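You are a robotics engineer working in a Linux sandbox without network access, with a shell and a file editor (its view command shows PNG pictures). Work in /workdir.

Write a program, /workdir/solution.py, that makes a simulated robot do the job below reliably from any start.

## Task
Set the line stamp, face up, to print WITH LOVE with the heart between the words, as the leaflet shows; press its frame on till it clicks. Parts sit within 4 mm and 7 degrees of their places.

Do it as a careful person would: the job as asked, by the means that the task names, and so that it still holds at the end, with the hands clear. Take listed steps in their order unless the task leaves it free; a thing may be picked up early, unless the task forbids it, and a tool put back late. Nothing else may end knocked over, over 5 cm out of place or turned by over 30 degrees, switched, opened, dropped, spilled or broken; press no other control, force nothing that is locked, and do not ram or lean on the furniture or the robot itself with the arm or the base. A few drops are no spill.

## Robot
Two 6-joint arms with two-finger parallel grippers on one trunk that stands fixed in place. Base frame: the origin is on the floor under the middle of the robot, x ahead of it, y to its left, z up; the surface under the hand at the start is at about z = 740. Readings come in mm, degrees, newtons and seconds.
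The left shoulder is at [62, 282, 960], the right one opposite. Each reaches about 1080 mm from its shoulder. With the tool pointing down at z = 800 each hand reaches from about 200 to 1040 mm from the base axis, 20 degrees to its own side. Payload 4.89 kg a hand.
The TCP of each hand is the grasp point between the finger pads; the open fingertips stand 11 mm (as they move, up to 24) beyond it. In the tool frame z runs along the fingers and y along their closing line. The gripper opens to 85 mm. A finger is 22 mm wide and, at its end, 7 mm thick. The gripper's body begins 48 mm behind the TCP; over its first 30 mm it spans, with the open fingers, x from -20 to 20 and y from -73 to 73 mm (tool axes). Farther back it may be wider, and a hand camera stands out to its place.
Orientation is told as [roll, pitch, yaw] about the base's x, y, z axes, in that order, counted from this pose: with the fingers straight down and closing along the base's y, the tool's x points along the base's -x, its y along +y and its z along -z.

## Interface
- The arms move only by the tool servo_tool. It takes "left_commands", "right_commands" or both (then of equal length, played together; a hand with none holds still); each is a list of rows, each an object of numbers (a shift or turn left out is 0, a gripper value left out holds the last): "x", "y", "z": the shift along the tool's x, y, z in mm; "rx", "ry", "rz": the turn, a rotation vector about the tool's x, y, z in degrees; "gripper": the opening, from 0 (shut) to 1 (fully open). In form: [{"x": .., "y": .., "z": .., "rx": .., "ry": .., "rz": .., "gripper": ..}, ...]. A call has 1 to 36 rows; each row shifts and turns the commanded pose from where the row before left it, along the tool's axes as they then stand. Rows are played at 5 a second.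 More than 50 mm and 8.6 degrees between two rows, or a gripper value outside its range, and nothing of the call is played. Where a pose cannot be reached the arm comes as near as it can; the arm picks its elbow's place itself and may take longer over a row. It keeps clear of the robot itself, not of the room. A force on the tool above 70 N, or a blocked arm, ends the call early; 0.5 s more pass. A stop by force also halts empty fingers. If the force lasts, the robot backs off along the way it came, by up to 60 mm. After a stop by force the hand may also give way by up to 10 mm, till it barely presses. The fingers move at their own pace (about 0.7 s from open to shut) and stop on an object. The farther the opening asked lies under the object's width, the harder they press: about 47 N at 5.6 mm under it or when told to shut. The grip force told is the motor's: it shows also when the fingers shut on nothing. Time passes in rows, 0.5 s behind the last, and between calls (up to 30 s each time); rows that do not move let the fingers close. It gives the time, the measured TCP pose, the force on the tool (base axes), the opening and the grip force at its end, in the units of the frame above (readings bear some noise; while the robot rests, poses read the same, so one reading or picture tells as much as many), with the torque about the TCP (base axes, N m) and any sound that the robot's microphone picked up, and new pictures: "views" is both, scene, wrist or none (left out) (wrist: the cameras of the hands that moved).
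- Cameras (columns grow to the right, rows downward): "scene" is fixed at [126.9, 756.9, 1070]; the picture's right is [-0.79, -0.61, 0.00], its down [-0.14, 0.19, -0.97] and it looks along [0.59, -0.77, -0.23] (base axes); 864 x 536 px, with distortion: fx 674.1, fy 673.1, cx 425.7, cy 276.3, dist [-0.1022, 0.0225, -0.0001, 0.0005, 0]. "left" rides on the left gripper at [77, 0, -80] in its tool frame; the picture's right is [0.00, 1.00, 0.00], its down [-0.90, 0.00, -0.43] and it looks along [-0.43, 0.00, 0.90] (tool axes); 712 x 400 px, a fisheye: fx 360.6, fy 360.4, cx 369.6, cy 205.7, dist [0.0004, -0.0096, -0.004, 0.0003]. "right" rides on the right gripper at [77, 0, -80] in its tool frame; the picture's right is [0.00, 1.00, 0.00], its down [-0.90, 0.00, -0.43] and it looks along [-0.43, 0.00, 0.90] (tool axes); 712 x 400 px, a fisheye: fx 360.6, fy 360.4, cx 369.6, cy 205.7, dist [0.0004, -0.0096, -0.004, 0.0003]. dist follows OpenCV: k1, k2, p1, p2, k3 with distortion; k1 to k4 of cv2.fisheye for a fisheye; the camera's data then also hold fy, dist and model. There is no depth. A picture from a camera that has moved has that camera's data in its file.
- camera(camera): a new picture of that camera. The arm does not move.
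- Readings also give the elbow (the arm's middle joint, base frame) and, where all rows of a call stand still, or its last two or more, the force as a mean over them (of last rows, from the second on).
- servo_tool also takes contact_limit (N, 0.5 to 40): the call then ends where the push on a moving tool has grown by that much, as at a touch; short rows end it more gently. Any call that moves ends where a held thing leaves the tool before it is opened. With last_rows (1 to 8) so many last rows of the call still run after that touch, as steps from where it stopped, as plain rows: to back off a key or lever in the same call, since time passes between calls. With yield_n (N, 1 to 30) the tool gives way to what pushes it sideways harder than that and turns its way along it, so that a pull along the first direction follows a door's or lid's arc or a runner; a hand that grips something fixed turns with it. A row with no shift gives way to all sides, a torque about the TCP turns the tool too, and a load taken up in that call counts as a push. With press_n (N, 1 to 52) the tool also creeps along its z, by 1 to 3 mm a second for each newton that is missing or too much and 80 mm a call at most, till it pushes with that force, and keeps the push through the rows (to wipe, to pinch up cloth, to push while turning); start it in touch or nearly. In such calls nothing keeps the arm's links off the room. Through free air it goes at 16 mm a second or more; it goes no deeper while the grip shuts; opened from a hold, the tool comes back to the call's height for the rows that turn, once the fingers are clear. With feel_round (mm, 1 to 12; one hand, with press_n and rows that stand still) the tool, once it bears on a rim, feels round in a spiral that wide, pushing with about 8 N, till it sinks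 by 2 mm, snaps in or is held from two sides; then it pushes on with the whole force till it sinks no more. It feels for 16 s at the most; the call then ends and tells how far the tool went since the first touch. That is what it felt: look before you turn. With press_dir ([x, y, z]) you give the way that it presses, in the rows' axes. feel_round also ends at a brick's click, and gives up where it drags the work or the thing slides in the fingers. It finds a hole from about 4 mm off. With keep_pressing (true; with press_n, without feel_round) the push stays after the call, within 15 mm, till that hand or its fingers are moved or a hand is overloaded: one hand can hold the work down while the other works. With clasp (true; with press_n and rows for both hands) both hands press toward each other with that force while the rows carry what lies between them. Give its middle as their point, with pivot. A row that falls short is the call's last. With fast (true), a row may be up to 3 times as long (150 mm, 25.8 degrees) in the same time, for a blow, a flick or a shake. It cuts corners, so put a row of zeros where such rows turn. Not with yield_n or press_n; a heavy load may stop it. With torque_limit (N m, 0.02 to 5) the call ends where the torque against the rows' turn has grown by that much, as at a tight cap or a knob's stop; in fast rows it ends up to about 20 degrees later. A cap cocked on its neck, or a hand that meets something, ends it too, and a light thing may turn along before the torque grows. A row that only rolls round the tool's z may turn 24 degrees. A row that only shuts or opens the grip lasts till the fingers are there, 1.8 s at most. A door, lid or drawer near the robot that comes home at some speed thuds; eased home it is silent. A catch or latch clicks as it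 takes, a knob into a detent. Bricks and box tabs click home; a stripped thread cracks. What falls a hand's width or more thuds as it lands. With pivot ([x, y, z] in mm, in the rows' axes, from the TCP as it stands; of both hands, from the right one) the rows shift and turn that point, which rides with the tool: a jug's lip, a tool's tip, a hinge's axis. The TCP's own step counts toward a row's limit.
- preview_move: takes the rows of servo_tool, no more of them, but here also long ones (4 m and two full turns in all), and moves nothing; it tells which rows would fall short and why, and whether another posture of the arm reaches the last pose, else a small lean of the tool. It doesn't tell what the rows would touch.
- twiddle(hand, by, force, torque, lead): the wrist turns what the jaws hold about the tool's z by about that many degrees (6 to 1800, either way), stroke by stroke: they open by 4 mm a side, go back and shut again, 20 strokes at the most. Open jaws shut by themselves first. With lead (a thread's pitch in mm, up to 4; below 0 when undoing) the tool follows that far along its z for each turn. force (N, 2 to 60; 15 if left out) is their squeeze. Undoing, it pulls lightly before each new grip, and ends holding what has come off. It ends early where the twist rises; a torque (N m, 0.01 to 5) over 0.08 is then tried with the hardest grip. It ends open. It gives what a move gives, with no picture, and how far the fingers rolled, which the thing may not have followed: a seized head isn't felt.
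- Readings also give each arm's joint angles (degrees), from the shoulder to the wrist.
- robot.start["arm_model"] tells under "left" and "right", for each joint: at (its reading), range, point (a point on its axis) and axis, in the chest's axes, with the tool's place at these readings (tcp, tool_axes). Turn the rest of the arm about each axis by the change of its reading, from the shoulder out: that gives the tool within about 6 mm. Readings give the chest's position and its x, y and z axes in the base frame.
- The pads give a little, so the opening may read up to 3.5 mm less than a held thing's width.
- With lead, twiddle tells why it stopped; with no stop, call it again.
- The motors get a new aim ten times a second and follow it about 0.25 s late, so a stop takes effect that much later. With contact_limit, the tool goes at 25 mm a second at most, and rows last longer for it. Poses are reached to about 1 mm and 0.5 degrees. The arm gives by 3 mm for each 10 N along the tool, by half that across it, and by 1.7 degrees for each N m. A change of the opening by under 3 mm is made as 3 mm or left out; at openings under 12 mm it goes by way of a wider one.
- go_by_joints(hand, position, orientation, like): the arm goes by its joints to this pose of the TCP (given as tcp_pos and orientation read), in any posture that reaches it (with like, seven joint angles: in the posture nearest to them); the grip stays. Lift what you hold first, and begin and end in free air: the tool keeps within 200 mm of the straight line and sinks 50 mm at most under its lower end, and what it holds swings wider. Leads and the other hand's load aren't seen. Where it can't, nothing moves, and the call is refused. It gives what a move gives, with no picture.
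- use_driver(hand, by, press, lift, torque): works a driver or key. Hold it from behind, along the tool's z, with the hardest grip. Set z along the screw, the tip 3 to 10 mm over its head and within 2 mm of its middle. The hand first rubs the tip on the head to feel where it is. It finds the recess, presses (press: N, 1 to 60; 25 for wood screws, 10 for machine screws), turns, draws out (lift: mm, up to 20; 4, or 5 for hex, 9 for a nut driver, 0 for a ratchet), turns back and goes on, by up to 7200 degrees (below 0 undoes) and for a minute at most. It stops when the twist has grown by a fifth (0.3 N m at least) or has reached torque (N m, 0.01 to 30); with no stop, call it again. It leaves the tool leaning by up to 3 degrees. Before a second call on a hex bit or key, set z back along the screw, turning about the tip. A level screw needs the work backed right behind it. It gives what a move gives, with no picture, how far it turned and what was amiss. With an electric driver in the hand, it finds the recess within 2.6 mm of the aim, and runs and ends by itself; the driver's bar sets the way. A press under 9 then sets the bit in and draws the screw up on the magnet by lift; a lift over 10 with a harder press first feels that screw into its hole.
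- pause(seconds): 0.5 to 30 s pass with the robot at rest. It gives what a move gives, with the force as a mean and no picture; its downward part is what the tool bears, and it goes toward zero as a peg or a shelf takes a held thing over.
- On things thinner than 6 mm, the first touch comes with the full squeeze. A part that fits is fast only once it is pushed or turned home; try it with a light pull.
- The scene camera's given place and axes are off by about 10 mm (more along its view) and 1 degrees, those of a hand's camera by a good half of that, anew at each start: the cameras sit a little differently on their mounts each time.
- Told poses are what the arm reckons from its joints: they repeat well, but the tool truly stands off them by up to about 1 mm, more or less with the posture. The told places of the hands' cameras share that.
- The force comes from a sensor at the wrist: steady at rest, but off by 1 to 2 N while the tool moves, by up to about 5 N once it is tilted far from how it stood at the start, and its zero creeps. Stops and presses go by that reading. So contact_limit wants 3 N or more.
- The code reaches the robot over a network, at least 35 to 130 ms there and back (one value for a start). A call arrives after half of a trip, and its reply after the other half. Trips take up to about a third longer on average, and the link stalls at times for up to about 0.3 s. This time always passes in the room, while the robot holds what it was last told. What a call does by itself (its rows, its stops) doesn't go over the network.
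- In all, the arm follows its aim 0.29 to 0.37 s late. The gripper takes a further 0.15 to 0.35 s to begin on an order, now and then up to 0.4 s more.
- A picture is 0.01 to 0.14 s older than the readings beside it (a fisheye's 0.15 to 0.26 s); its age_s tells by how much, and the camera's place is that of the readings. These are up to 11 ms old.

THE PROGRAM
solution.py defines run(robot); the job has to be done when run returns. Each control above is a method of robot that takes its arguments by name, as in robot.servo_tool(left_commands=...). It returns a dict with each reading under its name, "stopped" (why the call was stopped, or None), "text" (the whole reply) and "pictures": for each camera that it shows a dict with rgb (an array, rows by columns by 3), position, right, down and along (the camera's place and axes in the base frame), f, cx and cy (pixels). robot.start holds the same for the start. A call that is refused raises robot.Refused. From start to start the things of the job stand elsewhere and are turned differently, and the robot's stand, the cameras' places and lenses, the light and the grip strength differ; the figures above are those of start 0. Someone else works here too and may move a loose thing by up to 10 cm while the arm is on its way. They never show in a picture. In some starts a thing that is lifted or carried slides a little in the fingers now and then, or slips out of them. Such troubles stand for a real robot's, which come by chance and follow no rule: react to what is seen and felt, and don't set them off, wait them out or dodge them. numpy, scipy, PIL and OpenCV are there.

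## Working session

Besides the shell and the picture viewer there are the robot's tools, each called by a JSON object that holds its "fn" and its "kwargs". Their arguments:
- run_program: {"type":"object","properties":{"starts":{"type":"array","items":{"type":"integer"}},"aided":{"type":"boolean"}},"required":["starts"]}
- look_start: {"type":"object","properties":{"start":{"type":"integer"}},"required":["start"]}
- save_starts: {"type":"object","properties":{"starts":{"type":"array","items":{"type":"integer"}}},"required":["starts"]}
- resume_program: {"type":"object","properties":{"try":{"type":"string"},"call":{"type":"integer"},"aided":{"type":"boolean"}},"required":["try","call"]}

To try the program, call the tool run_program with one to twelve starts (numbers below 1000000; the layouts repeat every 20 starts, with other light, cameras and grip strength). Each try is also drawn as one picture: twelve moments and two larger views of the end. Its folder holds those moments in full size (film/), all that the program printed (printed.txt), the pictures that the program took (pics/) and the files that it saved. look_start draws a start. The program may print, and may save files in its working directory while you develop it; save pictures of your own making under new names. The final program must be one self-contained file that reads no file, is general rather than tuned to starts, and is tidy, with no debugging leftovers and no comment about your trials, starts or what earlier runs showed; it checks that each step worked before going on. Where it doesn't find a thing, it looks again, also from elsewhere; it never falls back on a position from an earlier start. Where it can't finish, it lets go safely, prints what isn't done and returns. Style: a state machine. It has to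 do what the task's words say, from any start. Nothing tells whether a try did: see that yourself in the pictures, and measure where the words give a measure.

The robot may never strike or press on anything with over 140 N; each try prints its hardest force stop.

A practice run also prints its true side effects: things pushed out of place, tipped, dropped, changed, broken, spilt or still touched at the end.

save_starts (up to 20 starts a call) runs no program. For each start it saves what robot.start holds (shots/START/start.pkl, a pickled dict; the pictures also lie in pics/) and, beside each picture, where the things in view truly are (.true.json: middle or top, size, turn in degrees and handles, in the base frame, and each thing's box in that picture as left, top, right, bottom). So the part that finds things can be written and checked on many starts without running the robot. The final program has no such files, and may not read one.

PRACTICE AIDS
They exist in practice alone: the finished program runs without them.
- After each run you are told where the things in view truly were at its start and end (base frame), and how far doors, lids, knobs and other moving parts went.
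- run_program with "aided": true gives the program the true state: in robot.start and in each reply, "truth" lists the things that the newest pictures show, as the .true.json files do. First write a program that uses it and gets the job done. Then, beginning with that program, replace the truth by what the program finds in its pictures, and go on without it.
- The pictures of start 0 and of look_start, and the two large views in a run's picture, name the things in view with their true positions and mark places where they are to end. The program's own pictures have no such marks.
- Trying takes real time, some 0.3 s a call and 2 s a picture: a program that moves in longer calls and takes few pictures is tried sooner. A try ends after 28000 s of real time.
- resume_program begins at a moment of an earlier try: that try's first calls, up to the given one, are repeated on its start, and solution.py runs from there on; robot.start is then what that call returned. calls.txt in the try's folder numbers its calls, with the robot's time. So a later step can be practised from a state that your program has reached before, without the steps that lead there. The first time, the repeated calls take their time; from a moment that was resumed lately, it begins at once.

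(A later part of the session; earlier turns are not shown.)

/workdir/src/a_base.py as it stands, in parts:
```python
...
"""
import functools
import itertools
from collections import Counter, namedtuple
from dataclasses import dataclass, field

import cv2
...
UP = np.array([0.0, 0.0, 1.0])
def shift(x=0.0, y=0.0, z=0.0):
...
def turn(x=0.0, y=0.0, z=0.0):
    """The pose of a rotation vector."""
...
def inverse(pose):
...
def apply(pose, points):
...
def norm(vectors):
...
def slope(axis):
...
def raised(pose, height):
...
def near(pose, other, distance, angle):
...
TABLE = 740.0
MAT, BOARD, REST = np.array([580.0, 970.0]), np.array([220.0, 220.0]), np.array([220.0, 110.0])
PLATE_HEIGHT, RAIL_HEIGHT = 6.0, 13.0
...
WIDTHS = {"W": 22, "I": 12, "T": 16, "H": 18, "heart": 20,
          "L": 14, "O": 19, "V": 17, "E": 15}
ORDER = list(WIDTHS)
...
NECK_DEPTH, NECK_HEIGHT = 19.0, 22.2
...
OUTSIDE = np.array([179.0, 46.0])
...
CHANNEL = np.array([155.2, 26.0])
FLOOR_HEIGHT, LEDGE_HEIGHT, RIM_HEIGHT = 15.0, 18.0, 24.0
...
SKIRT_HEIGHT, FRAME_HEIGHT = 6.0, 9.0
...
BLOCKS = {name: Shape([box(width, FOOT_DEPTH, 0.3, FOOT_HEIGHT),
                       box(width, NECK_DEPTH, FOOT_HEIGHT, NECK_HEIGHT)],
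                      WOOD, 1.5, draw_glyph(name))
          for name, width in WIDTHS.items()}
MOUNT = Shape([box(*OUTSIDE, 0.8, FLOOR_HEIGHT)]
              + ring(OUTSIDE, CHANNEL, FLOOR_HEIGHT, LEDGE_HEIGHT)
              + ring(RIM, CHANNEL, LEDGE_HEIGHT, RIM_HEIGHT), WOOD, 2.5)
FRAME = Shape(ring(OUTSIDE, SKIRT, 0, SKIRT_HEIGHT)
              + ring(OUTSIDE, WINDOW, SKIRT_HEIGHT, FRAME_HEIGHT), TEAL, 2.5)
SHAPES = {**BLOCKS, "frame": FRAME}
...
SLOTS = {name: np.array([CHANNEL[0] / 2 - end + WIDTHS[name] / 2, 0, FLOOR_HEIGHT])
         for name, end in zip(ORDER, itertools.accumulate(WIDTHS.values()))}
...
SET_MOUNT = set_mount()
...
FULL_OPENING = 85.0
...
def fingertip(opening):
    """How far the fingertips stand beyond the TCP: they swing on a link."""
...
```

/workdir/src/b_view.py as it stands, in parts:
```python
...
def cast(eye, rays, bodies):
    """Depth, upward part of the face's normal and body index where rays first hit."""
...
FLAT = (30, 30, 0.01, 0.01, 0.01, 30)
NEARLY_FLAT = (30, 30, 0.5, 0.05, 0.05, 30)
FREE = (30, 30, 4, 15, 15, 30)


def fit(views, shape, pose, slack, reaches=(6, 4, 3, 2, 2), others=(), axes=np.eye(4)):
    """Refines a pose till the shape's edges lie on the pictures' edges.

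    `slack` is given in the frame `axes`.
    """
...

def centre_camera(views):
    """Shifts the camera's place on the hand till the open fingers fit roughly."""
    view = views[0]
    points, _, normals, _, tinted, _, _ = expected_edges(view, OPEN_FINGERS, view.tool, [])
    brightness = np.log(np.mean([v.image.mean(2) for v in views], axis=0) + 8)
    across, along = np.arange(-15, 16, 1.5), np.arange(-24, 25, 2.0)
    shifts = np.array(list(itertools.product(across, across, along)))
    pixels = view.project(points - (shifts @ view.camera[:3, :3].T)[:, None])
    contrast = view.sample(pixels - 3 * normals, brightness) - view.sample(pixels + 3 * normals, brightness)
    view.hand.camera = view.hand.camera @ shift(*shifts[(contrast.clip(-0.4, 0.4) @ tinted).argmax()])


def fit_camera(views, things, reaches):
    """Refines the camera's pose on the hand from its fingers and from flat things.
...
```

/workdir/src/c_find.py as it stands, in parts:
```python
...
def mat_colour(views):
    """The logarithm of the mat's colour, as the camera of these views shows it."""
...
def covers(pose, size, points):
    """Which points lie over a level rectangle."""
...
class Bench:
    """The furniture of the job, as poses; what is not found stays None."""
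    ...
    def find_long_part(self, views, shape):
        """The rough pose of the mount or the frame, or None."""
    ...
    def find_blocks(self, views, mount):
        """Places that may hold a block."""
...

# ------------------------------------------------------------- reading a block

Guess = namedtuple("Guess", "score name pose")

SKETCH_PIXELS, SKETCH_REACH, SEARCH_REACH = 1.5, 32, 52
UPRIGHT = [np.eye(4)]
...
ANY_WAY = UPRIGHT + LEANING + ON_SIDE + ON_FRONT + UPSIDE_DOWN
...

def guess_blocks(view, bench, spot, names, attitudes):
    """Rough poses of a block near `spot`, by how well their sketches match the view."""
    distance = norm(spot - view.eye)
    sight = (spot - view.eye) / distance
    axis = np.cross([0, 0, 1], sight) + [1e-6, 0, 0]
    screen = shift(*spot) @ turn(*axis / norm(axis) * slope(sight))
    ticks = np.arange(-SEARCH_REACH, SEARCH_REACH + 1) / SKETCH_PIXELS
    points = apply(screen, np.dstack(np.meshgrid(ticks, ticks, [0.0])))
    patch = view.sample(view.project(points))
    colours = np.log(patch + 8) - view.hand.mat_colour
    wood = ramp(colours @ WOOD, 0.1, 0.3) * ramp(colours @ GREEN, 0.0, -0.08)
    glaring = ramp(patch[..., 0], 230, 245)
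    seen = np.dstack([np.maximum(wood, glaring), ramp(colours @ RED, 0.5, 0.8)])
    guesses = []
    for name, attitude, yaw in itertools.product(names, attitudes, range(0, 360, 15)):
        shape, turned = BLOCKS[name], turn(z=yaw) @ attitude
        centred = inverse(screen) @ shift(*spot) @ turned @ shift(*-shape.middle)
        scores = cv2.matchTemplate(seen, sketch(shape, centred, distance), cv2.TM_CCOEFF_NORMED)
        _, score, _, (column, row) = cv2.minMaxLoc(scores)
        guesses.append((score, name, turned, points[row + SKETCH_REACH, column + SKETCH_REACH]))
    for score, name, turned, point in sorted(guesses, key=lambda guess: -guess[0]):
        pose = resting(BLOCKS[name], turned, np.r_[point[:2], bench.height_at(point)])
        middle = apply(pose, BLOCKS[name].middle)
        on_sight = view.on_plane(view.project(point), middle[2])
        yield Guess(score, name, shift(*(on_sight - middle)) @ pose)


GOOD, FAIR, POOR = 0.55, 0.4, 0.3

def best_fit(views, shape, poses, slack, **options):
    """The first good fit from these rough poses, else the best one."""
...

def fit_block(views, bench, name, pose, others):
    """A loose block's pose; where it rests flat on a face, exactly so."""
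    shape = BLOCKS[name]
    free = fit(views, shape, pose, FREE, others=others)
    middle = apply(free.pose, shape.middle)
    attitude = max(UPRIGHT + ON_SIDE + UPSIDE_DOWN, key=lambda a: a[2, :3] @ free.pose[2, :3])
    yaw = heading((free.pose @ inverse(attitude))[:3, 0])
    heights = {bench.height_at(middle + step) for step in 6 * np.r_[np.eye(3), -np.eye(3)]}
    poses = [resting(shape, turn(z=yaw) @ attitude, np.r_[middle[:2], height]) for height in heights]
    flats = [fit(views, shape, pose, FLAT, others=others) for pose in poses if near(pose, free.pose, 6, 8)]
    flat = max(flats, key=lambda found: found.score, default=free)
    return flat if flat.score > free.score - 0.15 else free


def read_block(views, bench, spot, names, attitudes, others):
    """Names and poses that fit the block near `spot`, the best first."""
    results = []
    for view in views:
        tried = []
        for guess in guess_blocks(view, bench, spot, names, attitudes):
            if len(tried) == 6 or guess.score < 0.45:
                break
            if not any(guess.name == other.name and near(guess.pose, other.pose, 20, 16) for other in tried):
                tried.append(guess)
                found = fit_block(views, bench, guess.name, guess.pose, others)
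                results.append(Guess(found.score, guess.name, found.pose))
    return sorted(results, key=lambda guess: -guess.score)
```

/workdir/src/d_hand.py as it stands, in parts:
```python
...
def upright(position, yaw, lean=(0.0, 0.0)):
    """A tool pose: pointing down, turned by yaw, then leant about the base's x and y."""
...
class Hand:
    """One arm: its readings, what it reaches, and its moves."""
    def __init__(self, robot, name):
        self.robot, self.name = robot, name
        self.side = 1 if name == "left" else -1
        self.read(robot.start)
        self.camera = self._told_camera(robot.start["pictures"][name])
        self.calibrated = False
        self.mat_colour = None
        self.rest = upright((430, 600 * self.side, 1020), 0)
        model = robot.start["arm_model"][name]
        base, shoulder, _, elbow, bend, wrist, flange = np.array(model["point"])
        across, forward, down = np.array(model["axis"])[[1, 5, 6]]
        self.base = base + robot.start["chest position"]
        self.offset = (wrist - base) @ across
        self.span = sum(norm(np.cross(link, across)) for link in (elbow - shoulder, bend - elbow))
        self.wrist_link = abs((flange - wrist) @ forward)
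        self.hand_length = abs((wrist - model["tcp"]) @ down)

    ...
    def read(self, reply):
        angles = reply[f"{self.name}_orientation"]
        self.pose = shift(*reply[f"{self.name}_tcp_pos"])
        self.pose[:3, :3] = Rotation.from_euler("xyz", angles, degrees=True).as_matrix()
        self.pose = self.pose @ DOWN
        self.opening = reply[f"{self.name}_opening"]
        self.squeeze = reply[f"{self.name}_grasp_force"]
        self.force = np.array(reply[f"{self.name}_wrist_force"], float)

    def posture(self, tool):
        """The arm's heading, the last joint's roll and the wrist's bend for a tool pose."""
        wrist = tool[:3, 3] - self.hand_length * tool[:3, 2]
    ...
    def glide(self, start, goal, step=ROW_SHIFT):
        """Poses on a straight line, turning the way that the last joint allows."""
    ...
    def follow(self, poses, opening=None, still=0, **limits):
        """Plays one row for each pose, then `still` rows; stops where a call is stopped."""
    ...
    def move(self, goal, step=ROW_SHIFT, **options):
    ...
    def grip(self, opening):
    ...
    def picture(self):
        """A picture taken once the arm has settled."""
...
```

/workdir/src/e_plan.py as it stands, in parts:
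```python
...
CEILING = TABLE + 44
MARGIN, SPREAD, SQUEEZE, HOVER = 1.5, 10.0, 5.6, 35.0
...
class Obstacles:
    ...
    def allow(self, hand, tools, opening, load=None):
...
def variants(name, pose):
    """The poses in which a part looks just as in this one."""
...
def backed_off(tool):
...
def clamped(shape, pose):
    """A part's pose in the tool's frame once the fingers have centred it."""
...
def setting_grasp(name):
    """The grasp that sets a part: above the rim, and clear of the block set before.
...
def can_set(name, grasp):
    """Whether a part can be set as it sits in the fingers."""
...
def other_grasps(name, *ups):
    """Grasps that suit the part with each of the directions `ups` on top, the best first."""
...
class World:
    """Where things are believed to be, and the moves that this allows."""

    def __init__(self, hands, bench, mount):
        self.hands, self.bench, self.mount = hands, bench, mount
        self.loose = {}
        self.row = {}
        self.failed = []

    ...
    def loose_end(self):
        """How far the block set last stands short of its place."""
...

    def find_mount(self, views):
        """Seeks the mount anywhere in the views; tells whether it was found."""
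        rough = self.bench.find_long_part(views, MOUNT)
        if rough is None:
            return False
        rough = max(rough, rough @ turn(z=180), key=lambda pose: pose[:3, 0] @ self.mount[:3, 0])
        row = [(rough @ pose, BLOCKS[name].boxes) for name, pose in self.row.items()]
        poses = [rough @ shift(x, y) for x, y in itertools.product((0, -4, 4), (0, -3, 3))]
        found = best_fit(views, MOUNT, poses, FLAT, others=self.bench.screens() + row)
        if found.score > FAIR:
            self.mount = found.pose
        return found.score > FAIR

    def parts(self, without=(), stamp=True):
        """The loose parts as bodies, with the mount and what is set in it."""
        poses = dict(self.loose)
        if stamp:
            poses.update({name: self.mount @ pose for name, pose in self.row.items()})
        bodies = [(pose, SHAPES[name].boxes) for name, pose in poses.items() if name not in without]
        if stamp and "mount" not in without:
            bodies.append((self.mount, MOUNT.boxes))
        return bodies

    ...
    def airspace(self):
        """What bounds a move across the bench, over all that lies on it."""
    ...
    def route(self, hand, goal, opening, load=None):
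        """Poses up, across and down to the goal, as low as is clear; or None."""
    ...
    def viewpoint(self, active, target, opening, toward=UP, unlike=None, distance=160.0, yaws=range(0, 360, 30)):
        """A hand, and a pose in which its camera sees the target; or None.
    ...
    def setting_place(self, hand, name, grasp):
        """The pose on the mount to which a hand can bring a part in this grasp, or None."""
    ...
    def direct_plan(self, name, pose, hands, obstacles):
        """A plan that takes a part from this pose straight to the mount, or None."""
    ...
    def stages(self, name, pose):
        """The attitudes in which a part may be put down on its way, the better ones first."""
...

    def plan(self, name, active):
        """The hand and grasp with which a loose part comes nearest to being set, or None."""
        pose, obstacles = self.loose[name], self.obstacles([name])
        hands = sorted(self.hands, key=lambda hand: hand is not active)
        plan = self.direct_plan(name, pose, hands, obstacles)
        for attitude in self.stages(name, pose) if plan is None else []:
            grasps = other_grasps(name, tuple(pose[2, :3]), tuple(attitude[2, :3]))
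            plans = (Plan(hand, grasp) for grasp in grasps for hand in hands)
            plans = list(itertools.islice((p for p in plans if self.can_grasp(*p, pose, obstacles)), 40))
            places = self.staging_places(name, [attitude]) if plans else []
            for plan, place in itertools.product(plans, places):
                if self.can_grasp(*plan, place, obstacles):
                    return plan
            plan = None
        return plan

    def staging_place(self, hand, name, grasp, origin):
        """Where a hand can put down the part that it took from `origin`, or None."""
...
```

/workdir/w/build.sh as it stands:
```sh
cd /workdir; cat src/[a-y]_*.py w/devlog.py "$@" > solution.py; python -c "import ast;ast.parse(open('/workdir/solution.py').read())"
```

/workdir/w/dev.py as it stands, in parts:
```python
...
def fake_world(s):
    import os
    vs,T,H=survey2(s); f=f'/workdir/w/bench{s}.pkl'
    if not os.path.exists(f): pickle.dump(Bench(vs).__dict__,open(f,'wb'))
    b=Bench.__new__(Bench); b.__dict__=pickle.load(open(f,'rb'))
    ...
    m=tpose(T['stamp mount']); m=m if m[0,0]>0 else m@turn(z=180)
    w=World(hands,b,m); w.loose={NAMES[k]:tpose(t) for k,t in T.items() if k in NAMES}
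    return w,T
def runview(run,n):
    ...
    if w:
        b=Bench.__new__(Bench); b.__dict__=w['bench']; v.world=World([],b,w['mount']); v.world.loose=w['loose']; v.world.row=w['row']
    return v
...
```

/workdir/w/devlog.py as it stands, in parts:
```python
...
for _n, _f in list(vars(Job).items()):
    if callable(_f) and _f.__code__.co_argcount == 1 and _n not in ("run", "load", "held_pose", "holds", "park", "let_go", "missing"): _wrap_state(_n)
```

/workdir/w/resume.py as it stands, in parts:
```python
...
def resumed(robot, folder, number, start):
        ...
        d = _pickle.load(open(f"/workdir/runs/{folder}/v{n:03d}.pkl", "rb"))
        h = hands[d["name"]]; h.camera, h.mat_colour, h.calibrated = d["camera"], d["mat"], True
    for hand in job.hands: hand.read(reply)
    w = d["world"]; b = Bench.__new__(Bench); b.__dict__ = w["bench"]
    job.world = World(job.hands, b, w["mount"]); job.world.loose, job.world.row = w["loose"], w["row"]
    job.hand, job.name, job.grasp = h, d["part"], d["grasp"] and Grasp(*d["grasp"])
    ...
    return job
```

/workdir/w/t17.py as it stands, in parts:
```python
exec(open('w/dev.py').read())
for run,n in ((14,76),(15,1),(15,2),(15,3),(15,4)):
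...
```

```bash
cd /workdir && cat > src/f_job.py <<'E'


# -------------------------------------------------------------------- the job

OVERVIEW = [(520, 360), (740, 360), (740, 140), (520, 100)]
OVERVIEW_HEIGHT = 1060.0
NARROW, PRESSING = NECK_DEPTH + SPREAD, 26.0
DEPTH, PLAY = RIM_HEIGHT - FLOOR_HEIGHT, CHANNEL[0] - sum(WIDTHS.values())
GAP, TOUCH = 3.0, 5.0
ASIDE = (0.0, 0.0, 0.5, -0.5, 1.0, -1.0)
PUSHES = (12, 20, 30, 40, 50)


class GiveUp(Exception):
    """The job cannot be finished."""


class Setback(Exception):
    """A move did not go as planned; the job goes on from what is then seen and felt."""


class Job:
    """The state machine. Each state does one step, checks it and returns the next state."""

    def __init__(self, robot):
        self.robot = robot
        self.hands = [Hand(robot, name) for name in ("left", "right")]
        self.hand = self.world = None
        self.spots, self.doubts = [], []
        self.name = self.plan = self.grasp = self.origin = self.place = None
        self.tries = Counter()

    def run(self):
        state = self.survey
        try:
            while state is not None:
                try:
                    state = state()
                except Setback:
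                    state = self.recover
        except (GiveUp, self.robot.Refused) as reason:
            left = ORDER[len(self.world.row):] if self.world else ORDER
            print(f"Not done ({reason}). Still to be set: {', '.join([*left, 'frame'])}.")
        self.wind_up()

    def wind_up(self):
        """Puts down what is still held and takes the hands away."""
        if self.grasp is not None:
            with contextlib.suppress(Setback, self.robot.Refused):
                self.put_down()
        if self.grasp is not None:
            with contextlib.suppress(Setback, self.robot.Refused):
                self.stand(raised(self.held_pose(), TABLE - self.held_pose()[2, 3]))
        with contextlib.suppress(Setback, self.robot.Refused):
            self.park()

    # ---- shared steps

    def count(self, what, limit):
        """Counts a try and returns how many went before it."""
        self.tries[what] += 1
        if self.tries[what] > limit:
            raise GiveUp(f"{what}: no success in {limit} tries")
        return self.tries[what] - 1

    def due(self):
        """The part that the leaflet asks for next."""
        return [*ORDER, "frame"][len(self.world.row)]

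    def load(self):
        return None if self.grasp is None else apply(inverse(self.grasp.tool), SHAPES[self.name].hull)

    def held_pose(self):
        return self.hand.pose @ inverse(self.grasp.tool)

    def holds(self):
        return self.hand.squeeze > 8 and self.hand.opening > self.grasp.width - SQUEEZE + 1

    def travel(self, hand, goal, opening=None):
        """Brings a hand to a pose, after the other one has made room."""
        if hand is not self.hand:
            self.park()
            self.hand = hand
        if self.world is None:
            poses = hand.glide(hand.pose, goal)
        else:
            poses = self.world.route(hand, goal, max(opening or 0, hand.opening), self.load())
        if poses is None or hand.follow(poses, opening, still=1)["stopped"] or not near(hand.pose, goal, 6, 3):
            if self.world is not None and (self.grasp is None or self.holds()):
                self.world.failed.append((hand, goal))
            raise Setback

    def park(self):
        if self.hand is not None and not near(self.hand.pose, self.hand.rest, 20, 10):
            self.travel(self.hand, self.hand.rest)

    def look(self, target, opening=NARROW, **wishes):
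        """A view of a point, or None where no hand gets one."""
        choice = self.world.viewpoint(self.hand, target, opening, **wishes)
        if choice is None:
            return None
        self.travel(*choice, opening)
        return self.hand.picture()

    def bring(self, pose, step, limit=TOUCH, leeway=0.6):
        """Moves the held part toward a pose, gently; tells whether it touched something.

        A turn under `leeway` is left out, since small turns unsettle the arm.
        """
        goal, held = pose @ self.grasp.tool, self.held_pose()
        if near(held, pose, np.inf, leeway):
            goal = shift(*(pose - held)[:3, 3]) @ self.hand.pose
        reply = self.hand.move(goal, step, contact_limit=limit)
        if not self.holds():
            raise Setback
        return bool(reply["stopped"])

    def stand(self, place):
        """Lowers the held part till it bears, and lets it go; returns its pose."""
        if not self.bring(raised(place, 5), 3):
            self.bring(raised(place, -4), 1, 4)
        return self.let_go()

    def let_go(self):
        """Opens the fingers a little and draws them back; returns where the part was left."""
        pose, opening, self.grasp = self.held_pose(), self.grasp.width + self.grasp.spread, None
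        self.hand.grip(opening)
        self.hand.move(backed_off(self.hand.pose), 12)
        return pose

    def see_held(self, view):
        """Updates the grasp from a view; tells whether the part still sits as it did.

        One view hardly tells a block's shift along the line of sight from a tilt. So it
        is taken to have slid along the fingers, unless a tilt fits clearly better.
        """
        if not self.holds():
            raise Setback
        shape, pose, pads = SHAPES[self.name], self.held_pose(), view.tool @ shift(z=15)
        slack = SLID_OR_TILTED if shape is FRAME else SLID
        options = dict(reaches=(4, 3, 2, 2), others=self.world.parts(), axes=view.tool)
        found = fit([view], shape, pose, slack, **options)
        if found.score < GOOD:
            poses = [pads @ shift(z=z) @ turn(y=angle) @ inverse(pads) @ pose
                     for z, angle in itertools.product((0, 3, 6, 9), (0, -10, 10, -20, 20))]
            other = best_fit([view], shape, poses[1:], slack, **options)
            found = other if other.score > found.score + 0.1 else found
        if found.score > POOR:
            self.grasp = self.grasp._replace(tool=inverse(found.pose) @ view.tool)
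        return found.score > POOR and near(found.pose, pose, 2.5, 2)

    def see_mount(self, view):
        held = [] if self.grasp is None else [(self.held_pose(), SHAPES[self.name].boxes)]
        return self.world.refit_mount([view], self.world.mount, NUDGED, held)

    # ---- finding things

    def overview(self):
        """Views of the whole bench from both hands, each time from other places."""
        round_ = self.count("finding all parts", 16)
        offset = np.array([-25 * (round_ % 3), 40 * ((round_ + 1) % 3 - 1)])
        if self.hand is None:
            for hand in self.hands:
                hand.move(raised(hand.pose, max(0, OVERVIEW_HEIGHT - hand.pose[2, 3])), opening=FULL_OPENING)
            self.hand = self.hands[1]
        views = []
        for hand, (x, y) in itertools.product(self.hands, OVERVIEW + offset):
            self.travel(hand, upright((x, y * hand.side, OVERVIEW_HEIGHT), 0, (0, 8)), FULL_OPENING)
            views.append(hand.picture())
        return views

    def survey(self):
        """Finds the mount, the frame, and the spots where blocks not yet known may be."""
        views = self.overview()
        if self.world is None and calibrate(views):
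            bench = Bench(views)
            self.world = World(self.hands, bench) if bench.rest is not None else None
        world = self.world
        if world is None or not world.find_frame(views) or not world.find_mount(views):
            return self.survey
        self.spots = list(world.bench.find_blocks(views, world.mount))
        for name in BLOCKS.keys() & world.loose:
            middle = apply(world.loose[name], BLOCKS[name].middle)
            unclaimed = [spot for spot in self.spots if norm(spot - middle) > 18]
            if len(unclaimed) == len(self.spots) and not world.on_mount(name):
                del world.loose[name]
            self.spots = unclaimed
        self.spots += [apply(world.mount, (x, 0, RIM_HEIGHT + 6)) for x in range(-75, 76, 30)]
        return self.identify

    def missing(self):
        return [name for name in ORDER if name not in self.world.row and name not in self.world.loose]

    def identify(self):
        """Reads the block at the next spot, if it plainly stands there."""
        world = self.world
        if not self.missing() or len(self.doubts) >= len(self.missing()) or not self.spots:
            return self.puzzle
        spot = self.spots.pop(0)
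        view = self.look(spot)
        if view is None:
            return self.identify
        names = ORDER[len(world.row):]
        found = read_block([view], world, spot, names, UPRIGHT, world.parts(world.loose))
        if found and found[0].score > GOOD and slope(found[0].pose[:3, 2]) < 1:
            world.loose[found[0].name] = found[0].pose
        else:
            self.doubts.append((spot, view))
        return self.identify

    def puzzle(self):
        """Makes out a block that leans or lies, from two sides, as one of those still missing."""
        world, names = self.world, self.missing()
        if not names:
            self.spots, self.doubts = [], []
        if not self.doubts:
            return self.identify if self.spots else self.choose
        (spot, view), others = self.doubts.pop(0), world.parts()
        found = read_block([view], world, spot, names, ANY_WAY, others)
        if not found or found[0].score < POOR:
            return self.puzzle
        _, name, pose = found[0]
        spot = apply(pose, BLOCKS[name].middle)
        second = self.look(spot, toward=UP + pose[:3, 2], unlike=view.eye)
        if second is not None:
            found = read_block([view, second], world, spot, names, ANY_WAY, others)
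        if found and found[0].score > FAIR:
            world.loose[found[0].name] = found[0].pose
        return self.puzzle

    def lost(self, pose):
        """Forgets where the part in work is; it is sought first where it was last."""
        self.world.loose.pop(self.name, None)
        self.spots = [] if self.name == "frame" else [np.r_[pose[:2, 3], self.world.height_at(pose[:3, 3]) + 15]]
        return self.identify

    def seek_mount(self):
        """Looks round, with the part in hand, for a mount that is not where it was."""
        world, views = self.world, []
        self.count("finding the mount", 6)
        for x, y in (-60, 0), (-100, 90), (-100, -90), (20, 0):
            tool = upright(world.mount[:3, 3] + (x, y, 130), 0)
            if world.airspace().allow(self.hand, [tool], self.hand.opening):
                self.travel(self.hand, tool)
                views.append(self.hand.picture())
                if world.find_mount(views):
                    break
        return self.inspect

    # ---- fetching a part

    def choose(self):
        """Goes on with the next part in the leaflet's order, once it is known where that is."""
        if self.missing() or "frame" not in self.world.loose:
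            return self.survey
        return self.check_row if self.due() == "frame" else self.devise

    def devise(self):
        """Plans how to grasp the part that is due, or another one that is in its way."""
        world, due = self.world, self.due()
        self.count(f"fetching {due}", 20)
        others = sorted(BLOCKS.keys() & world.loose.keys() - {due},
                        key=lambda name: norm((world.loose[name] - world.loose[due])[:3, 3]))
        for self.name in [*filter(world.on_mount, reversed(others)), due, *others[:2]]:
            self.plan = world.plan(self.name, self.hand, self.name == due)
            if self.plan is not None:
                return self.approach
        raise GiveUp(f"no way to grasp {due}")

    def approach(self):
        """Hovers over the part and looks whether it still lies as it did."""
        world, (hand, grasp) = self.world, self.plan
        known = world.loose[self.name]
        self.travel(hand, backed_off(known @ grasp.tool), grasp.width + grasp.spread)
        view, others = hand.picture(), world.parts([self.name])
        if self.name == "frame":
            found = best_fit([view], FRAME, abreast(known), FLAT, others=others)
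        else:
            found = fit_block([view], world, self.name, known, others)
        if found.score < FAIR:
            return self.lost(known)
        world.loose[self.name] = found.pose
        return self.pick if near(found.pose, known, 5, 6) else self.devise

    def pick(self):
        """Goes down round the part, shuts the fingers and lifts."""
        (hand, grasp), shape = self.plan, SHAPES[self.name]
        self.origin = self.place = self.world.loose[self.name]
        tool = self.origin @ grasp.tool
        hand.move(tool @ shift(z=-HOVER + 8))
        if hand.move(tool, 4, contact_limit=TOUCH + 2)["stopped"] and not near(hand.pose, tool, 1.5, 2):
            hand.move(backed_off(tool), 12)
            self.world.failed.append((hand, tool))
            return self.lost(self.origin)
        hand.grip(grasp.width - SQUEEZE)
        self.grasp = grasp._replace(tool=inverse(clamped(shape, inverse(hand.pose) @ self.origin)))
        del self.world.loose[self.name]
        if self.holds():
            hand.move(raised(hand.pose, CEILING + 4 - apply(self.origin, shape.hull)[:, 2].min()), 12)
        return self.inspect

    def inspect(self):
        """Looks how the part sits in the fingers, and picks the place to bring it to."""
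        world, hand = self.world, self.hand
        seen = self.see_held(hand.picture()) or self.see_held(hand.picture())
        for pose in variants(self.name, self.held_pose()) if seen and self.name == self.due() else []:
            grasp = self.grasp._replace(tool=inverse(pose) @ hand.pose)
            place = world.setting_place(hand, self.name, grasp) if can_set(self.name, grasp) else None
            if place is not None:
                self.grasp, self.place = grasp, place
                return self.carry
        return self.put_down

    def put_down(self):
        """Stands the part on a free spot, to be taken anew."""
        place = self.world.staging_place(self.hand, self.name, self.grasp, self.origin)
        place = self.origin if place is None else place
        self.travel(self.hand, raised(place, 36) @ self.grasp.tool)
        pose = self.stand(place)
        if self.name != "frame":
            return self.lost(pose)
        self.world.loose["frame"] = place
        return self.choose

    def recover(self):
        """After a slip or a stopped move: goes on with what the fingers hold, or seeks it."""
        self.count("getting over slips and stopped moves", 40)
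        if self.grasp is None:
            return self.survey if self.world is None else self.identify
        if self.holds():
            return self.inspect
        return self.lost(self.let_go())

    # ---- setting a block

    def aim(self):
        """Where the held part is to go down; a block goes down a little short of the one before."""
        if self.name == "frame":
            return self.world.like(self.place, self.world.slot("frame"))
        return self.world.slot(self.name, GAP + self.world.loose_end())

    def height(self):
        """How far the held part hangs over its place."""
        return (self.held_pose() - self.aim())[2, 3]

    def carry(self):
        """Brings the part over its place and looks at both together."""
        self.count(f"setting {self.name}", 12)
        self.travel(self.hand, raised(self.aim(), 32) @ self.grasp.tool)
        view = self.hand.picture()
        if not self.see_held(view):
            return self.inspect
        return self.lower if self.see_mount(view) else self.seek_mount

    def lower(self):
        """Lowers the part till it hangs just over where it has to fit, and looks again."""
        frame = self.name == "frame"
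        for height in (28, 20 if frame else DEPTH + 3):
            if self.height() > height - 2 and self.bring(raised(self.aim(), height), 3):
                return self.withdraw
        view = self.hand.picture()
        if not (self.see_held(view) and self.see_mount(view)):
            return self.withdraw
        return self.fit_frame if frame else self.insert

    def withdraw(self):
        self.hand.move(raised(self.hand.pose, 32 - self.height()), 4)
        return self.inspect

    def insert(self):
        """Feels the block down to the channel's floor; after landing on the rim, tries aside."""
        slot, place = self.world.slot(self.name), self.aim()
        aside = ASIDE[self.count(f"fitting {self.name} in", 4 * len(ASIDE)) % len(ASIDE)]
        if self.name == ORDER[-1]:
            self.bring(slot @ shift(1, 0, DEPTH + 3), 1)
            place = slot @ shift(x=(inverse(slot) @ self.held_pose())[0, 3] - PLAY / 2)
        place = place @ shift(y=aside)
        for height in (2, 3, 2):
            self.bring(raised(place, DEPTH + height), 3)
            if norm((self.held_pose() - place)[:2, 3]) < 0.4:
                break
        self.bring(raised(place, -4), 1, 4)
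        if self.height() < DEPTH / 2:
            return self.seat
        self.hand.move(raised(self.hand.pose, 3))
        return self.withdraw if aside == ASIDE[-1] else self.lower

    def seat(self):
        """Slides the block up to the one before, and lets it go."""
        standing = self.held_pose()
        if self.name != ORDER[-1]:
            gap = (inverse(standing) @ self.world.slot(self.name))[0, 3]
            self.bring(raised(standing, 1.2), 2)
            self.bring(standing @ shift(gap + 1, 0, 1.2), 1)
            self.bring(raised(self.held_pose(), -1.2), 1, 4)
        self.let_go()
        return self.check_block

    def check_block(self):
        """Looks whether the block stands on the channel's floor, in its place."""
        world = self.world
        world.row = {name: shift(*SLOTS[name]) for name in [*world.row, self.name]}
        self.hand.move(self.hand.pose @ shift(x=20))
        view = self.hand.picture()
        self.see_mount(view)
        if world.refit_block(view, self.name):
            return self.choose
        del world.row[self.name]
        return self.lost(world.slot(self.name))

    def check_row(self):
        """Reads the whole row; a block that two views miss is set again, with those after it."""
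        world, unseen, eye = self.world, ORDER, None
        for _ in range(2):
            view = self.look(apply(world.mount, SET_MOUNT.middle), distance=200.0, unlike=eye)
            if view is None or not self.see_mount(view):
                return self.survey
            unseen, eye = [name for name in unseen if not world.refit_block(view, name)], view.eye
            if not unseen:
                return self.devise
        for self.name in reversed(ORDER[ORDER.index(unseen[0]):]):
            world.loose[self.name] = world.mount @ world.row.pop(self.name)
        return self.lost(world.loose[self.name])

    # ---- putting the frame on

    def fit_frame(self):
        """Lines the frame up and lowers it; where it lands on a block or the rim, feels round."""
        for height in (17.5, 19, 17.5, 19, 17.5):
            self.bring(raised(self.aim(), height), 3, leeway=0.35)
            if near(self.held_pose(), raised(self.aim(), self.height()), 0.5, 0.4):
                break
        self.hand.heard.clear()
        self.bring(raised(self.held_pose(), -20), 1, 4)
        for _ in range(2):
            if self.height() > SKIRT_HEIGHT - 2:
                self.hand.follow([], still=3, press_n=5, feel_round=2)
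        if not self.holds():
            raise Setback
        if self.height() > SKIRT_HEIGHT - 2:
            return self.withdraw
        self.world.loose["frame"] = self.let_go()
        return self.press

    def press(self):
        """Presses on both of the frame's rails with the fingertips, harder till it clicks."""
        world, hand = self.world, self.hand
        along = (0, -45, 45)[self.count("pressing the frame on", 6) % 3]
        if not self.see_frame_on(5, 3):
            return self.choose
        tool = self.aim() @ upright((along, 0, FRAME_HEIGHT + fingertip(PRESSING)), 0)
        self.travel(hand, raised(tool, 20), PRESSING)
        hand.move(raised(tool, 6), 4, contact_limit=TOUCH)
        hand.move(raised(tool, -3), 1, contact_limit=TOUCH)
        for force in PUSHES:
            hand.follow([], still=8, press_n=force)
            if hand.heard:
                break
        hand.move(backed_off(tool), 6)
        return self.finish if hand.heard else self.press

    def see_frame_on(self, distance, angle):
        """Tells whether the frame is seen this near to its place on the mount."""
        world, view = self.world, self.hand.picture()
        self.see_mount(view)
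        found = best_fit([view], FRAME, abreast(self.aim()), ON_MOUNT, others=world.parts(["frame"]))
        if found.score < FAIR:
            del world.loose["frame"]
            return False
        world.loose["frame"] = found.pose
        return near(found.pose, self.aim(), distance, angle)

    def finish(self):
        """Looks whether the frame has stayed down."""
        if not self.see_frame_on(2, 1.5):
            self.hand.heard.clear()
            return self.press
        print("The stamp is set and its frame has clicked on.")
        return None


def run(robot):
    Job(robot).run()
E
python - <<'E'
p='src/a_base.py'; s=open(p).read()
s=s.replace("import functools","import contextlib\nimport functools").replace("from dataclasses import dataclass, field\n","")
open(p,'w').write(s)

p='src/b_view.py'; s=open(p).read()
s=s.replace('''NEARLY_FLAT = (30, 30, 0.5, 0.05, 0.05, 30)
FREE = (30, 30, 4, 15, 15, 30)
''','''FREE = (30, 30, 4, 15, 15, 30)
NUDGED = (3, 3, 0.01, 0.01, 0.01, 0.3)
SEATED = (4, 0.5, 0.01, 0.01, 0.01, 1)
ON_MOUNT = (1, 1, 2, 0.5, 0.5, 0.5)
SLID = (0.01, 1, 4, 0.01, 0.01, 0.01)
SLID_OR_TILTED = (2, 1, 4, 0.01, 3, 1)
''')
open(p,'w').write(s)

p='src/c_find.py'; s=open(p).read()
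s=s.replace("def guess_blocks(view, bench,","def guess_blocks(view, world,").replace("np.r_[point[:2], bench.height_at(point)]","np.r_[point[:2], world.height_at(point)]")
s=s.replace("def fit_block(views, bench,","def fit_block(views, world,").replace("{bench.height_at(middle + step)","{world.height_at(middle + step)")
s=s.replace("def read_block(views, bench,","def read_block(views, world,").replace("guess_blocks(view, bench,","guess_blocks(view, world,").replace("fit_block(views, bench,","fit_block(views, world,")
a=s.index("GOOD, FAIR, POOR ="); b=s.index("def fit_block")
best=s[a:b]; s=s[:a]+s[b:]
s=s.replace('''

# ------------------------------------------------------------- reading a block
''','''

def calibrate(views):
    """Finds how each camera truly sits on its hand; tells whether the views sufficed."""
    by_hand = [list(own) for _, own in itertools.groupby(views, lambda view: view.hand)]
    for own in by_hand:
        centre_camera(own)
        fit_camera(own, [], (4, 3, 2, 2))
        own[0].hand.mat_colour = mat_colour(own)
    bench, things = Bench(views), []
    for shape in (MOUNT, FRAME):
        rough = bench.find_long_part(views, shape) if bench.rest is not None else None
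        if rough is None:
            return False
        rough = raised(rough, RAIL_HEIGHT * covers(bench.rest, REST, rough[:3, 3]))
        things.append((shape, best_fit(views, shape, abreast(rough), FLAT, others=bench.screens()).pose))
    for own in by_hand:
        fit_camera(own, things, (4, 3, 2, 2, 2))
    return True


# ------------------------------------------------------------- reading a block
''')
open(p,'w').write(s)

p='src/b_view.py'; s=open(p).read()
s=s.replace("def centre_camera(",best+'''def abreast(pose):
    """Rough poses for a long part, whose parallel edges are easily mixed up."""
    return [pose @ shift(y=y) for y in (0, -3, 3)]


def centre_camera(''')
open(p,'w').write(s)

p='src/d_hand.py'; s=open(p).read()
s=s.replace("        self.read(robot.start)\n","        self.heard = []\n        self.read(robot.start)\n").replace("        self.calibrated = False\n","")
s=s.replace('''        self.force = np.array(reply[f"{self.name}_wrist_force"], float)
''','''        self.force = np.array(reply[f"{self.name}_wrist_force"], float)
        if "click" in str(reply.get("heard")):
            self.heard.append(reply["heard"])
''')
open(p,'w').write(s)

p='src/e_plan.py'; s=open(p).read()
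s=s.replace('''    def __init__(self, hands, bench, mount):
        self.hands, self.bench, self.mount = hands, bench, mount
''','''    def __init__(self, hands, bench):
        self.hands, self.bench, self.mount = hands, bench, np.eye(4)
''')
a=s.index("    def find_mount"); b=s.index("    def parts(self")
s=s[:a]+'''    def on_mount(self, name):
        return covers(self.mount, OUTSIDE + 10, apply(self.loose[name], SHAPES[name].middle))

    def height_at(self, point):
        """The height of what a part lying here would rest on."""
        stamp = self.parts(self.loose)
        depth, _, _ = cast(np.r_[point[:2], CEILING], -UP[None], stamp)
        return max(self.bench.height_at(point), round(CEILING - depth[0], 1))

    @staticmethod
    def like(known, pose):
        """A long part's pose, turned end for end if it is more like the known one so."""
        return pose if pose[:3, 0] @ known[:3, 0] > 0 else pose @ turn(z=180)

    def refit_mount(self, views, rough, slack, others=()):
        """Fits the mount with its blocks near a rough pose; tells whether it is there."""
        others = [*others, *self.bench.screens(), *self.parts(stamp=False)]
        shape = SET_MOUNT if len(self.row) == len(ORDER) else MOUNT
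        if shape is MOUNT:
            others += [(rough @ pose, BLOCKS[name].boxes) for name, pose in self.row.items()]
        found = best_fit(views, shape, abreast(rough), slack, others=others)
        if found.score > FAIR:
            self.mount = found.pose
        return found.score > FAIR

    def refit_block(self, view, name):
        """Fits a block of the row; tells whether it stands in its place."""
        slot = self.slot(name)
        found = best_fit([view], BLOCKS[name], [slot, self.slot(name, 3)], SEATED,
                         others=self.parts([name]), axes=slot)
        stands = found.score > FAIR and near(found.pose, slot, 3.5, 5)
        if stands:
            self.row[name] = inverse(self.mount) @ found.pose
        return stands

    def find_mount(self, views):
        """Seeks the mount anywhere in the views; tells whether it was found."""
        rough = self.bench.find_long_part(views, MOUNT)
        poses = [] if rough is None else [self.like(self.mount, rough) @ shift(x=x) for x in (0, -4, 4)]
        return any(self.refit_mount(views, pose, FLAT) for pose in [*poses, self.mount])

    def find_frame(self, views):
        """Seeks the frame, flat on something or aslant; tells whether it was found."""
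        rough, screens = self.bench.find_long_part(views, FRAME), self.bench.screens()
        if rough is None:
            return False
        heights = (RAIL_HEIGHT, 0, PLATE_HEIGHT, RIM_HEIGHT, FLOOR_HEIGHT + NECK_HEIGHT - SKIRT_HEIGHT)
        poses = [pose for height in heights for pose in abreast(raised(rough, height))]
        flat = best_fit(views, FRAME, poses, FLAT, others=screens)
        free = fit(views, FRAME, flat.pose, FREE, (8, 6, 6, 4, 4, 3, 2, 2), screens)
        found = flat if flat.score > free.score - 0.1 else free
        if found.score > FAIR:
            self.loose["frame"] = found.pose
        return found.score > FAIR

'''+s[b:]
s=s.replace('''    def parts(self, without=(), stamp=True):''','''    def parts(self, without=(), stamp=True):''')
s=s.replace('''        if stamp and "mount" not in without:''','''        if stamp:''')
s=s.replace('''    def plan(self, name, active):
        """The hand and grasp with which a loose part comes nearest to being set, or None."""''','''    def plan(self, name, active, due):
        """The hand and grasp with which a loose part comes nearest to being set, or None.

        A part that is not yet due is only moved out of the way.
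        """''')
s=s.replace('''        plan = self.direct_plan(name, pose, hands, obstacles)
        for attitude in self.stages(name, pose) if plan is None else []:
            grasps = other_grasps(name, tuple(pose[2, :3]), tuple(attitude[2, :3]))
''','''        plan = self.direct_plan(name, pose, hands, obstacles) if due else None
        for attitude in self.stages(name, pose) if plan is None else []:
            grasps = other_grasps(name, tuple(pose[2, :3]), tuple(attitude[2, :3]))
            if self.on_mount(name) and slope(attitude[:3, 2]) < 1:
                grasps = [setting_grasp(name), *grasps]
''')
open(p,'w').write(s)

p='w/devlog.py'; s=open(p).read()
s=s.replace('''("run", "load", "held_pose", "holds", "park", "let_go", "missing")''','''("run", "load", "held_pose", "holds", "park", "let_go", "missing", "due", "aim", "height", "overview")''')
open(p,'w').write(s)
p='w/dev.py'; s=open(p).read()
s=s.replace("w=World(hands,b,m);","w=World(hands,b); w.mount=m;").replace("v.world=World([],b,w['mount']);","v.world=World([],b); v.world.mount=w['mount'];")
open(p,'w').write(s)
p='w/resume.py'; s=open(p).read()
s=s.replace('''job.world = World(job.hands, b, w["mount"]);''','''job.world = World(job.hands, b); job.world.mount = w["mount"];''').replace('''h.camera, h.mat_colour, h.calibrated = d["camera"], d["mat"], True''','''h.camera, h.mat_colour = d["camera"], d["mat"]''')
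s+='''
def go_on(job, state):
    job.survey, real = (lambda: (setattr(job, "survey", real), state)[1]), job.survey
    job.run()
'''
open(p,'w').write(s)
E
cat > w/exp1.py <<'E'

def run(robot):
    job = resumed(robot, "014_start2", 76, 2)
    go_on(job, job.carry)
    print(job.hand.heard)
E
sh w/build.sh w/resume.py w/exp1.py
```

```text
(no output)
```

{"fn": "resume_program", "kwargs": {"try": "014_start2", "call": 341, "aided": true}}

```text
start 2: the program ran to its end; ended at 604 s after 83 calls; force stops 0; side effects: none; picture: runs/017_start2/film.png
truly, at the start (base frame, mm): stamp mount middle [631.0, -66.0, 752.0], turned -31.0 degrees; letter w type block middle [688.0, 229.0, 758.0], turned -5.0 degrees; letter i type block middle [563.0, 39.0, 752.0], turned -64.0 degrees; letter t type block middle [730.0, 78.0, 752.0], turned -77.0 degrees; letter h type block middle [499.0, 347.0, 752.0], turned 91.0 degrees; heart type block middle [570.0, 391.0, 752.0], turned 5.0 degrees; letter l type block middle [626.0, 270.0, 758.0], turned 79.0 degrees; letter o type block middle [735.0, 34.0, 752.0], turned -74.0 degrees; letter v type block middle [637.0, 51.0, 752.0], turned 23.0 degrees; letter e type block middle [645.0, 315.0, 758.0], turned -90.0 degrees; stamp frame middle [614.0, -298.0, 757.0], turned -121.0 degrees; frame rest middle [614.0, -298.0, 746.0], turned -121.0 degrees; type board middle [645.0, 247.0, 743.0], turned -90.0 degrees; line stamp leaflet middle [909.0, -76.0, 873.0], turned -88.0 degrees
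truly, at the end (base frame, mm): stamp mount middle [642.0, -73.0, 752.0], turned -32.0 degrees; letter w type block middle [698.0, -108.0, 767.0], turned -31.0 degrees; letter i type block middle [683.0, -99.0, 767.0], turned 148.0 degrees; letter t type block middle [671.0, -92.0, 767.0], turned -32.0 degrees; letter h type block middle [657.0, -83.0, 767.0], turned -32.0 degrees; heart type block middle [641.0, -73.0, 767.0], turned -32.0 degrees; letter l type block middle [626.0, -64.0, 767.0], turned -32.0 degrees; letter o type block middle [612.0, -55.0, 767.0], turned -32.0 degrees; letter v type block middle [597.0, -46.0, 767.0], turned -32.0 degrees; letter e type block middle [583.0, -37.0, 767.0], turned -31.0 degrees; stamp frame middle [642.0, -73.0, 763.0], turned 148.0 degrees; front panel middle [583.0, -758.0, 779.0], turned 90.0 degrees; end wall middle [675.0, -727.0, 783.0], turned -90.0 degrees; pen divider middle [675.0, -771.0, 779.0], turned -90.0 degrees; panel rack middle [638.0, -837.0, 746.0], turned -90.0 degrees; frame rest middle [614.0, -298.0, 746.0], turned -121.0 degrees
Not done (pressing the frame on: no success in 6 tries). Still to be set: frame.
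[]
```

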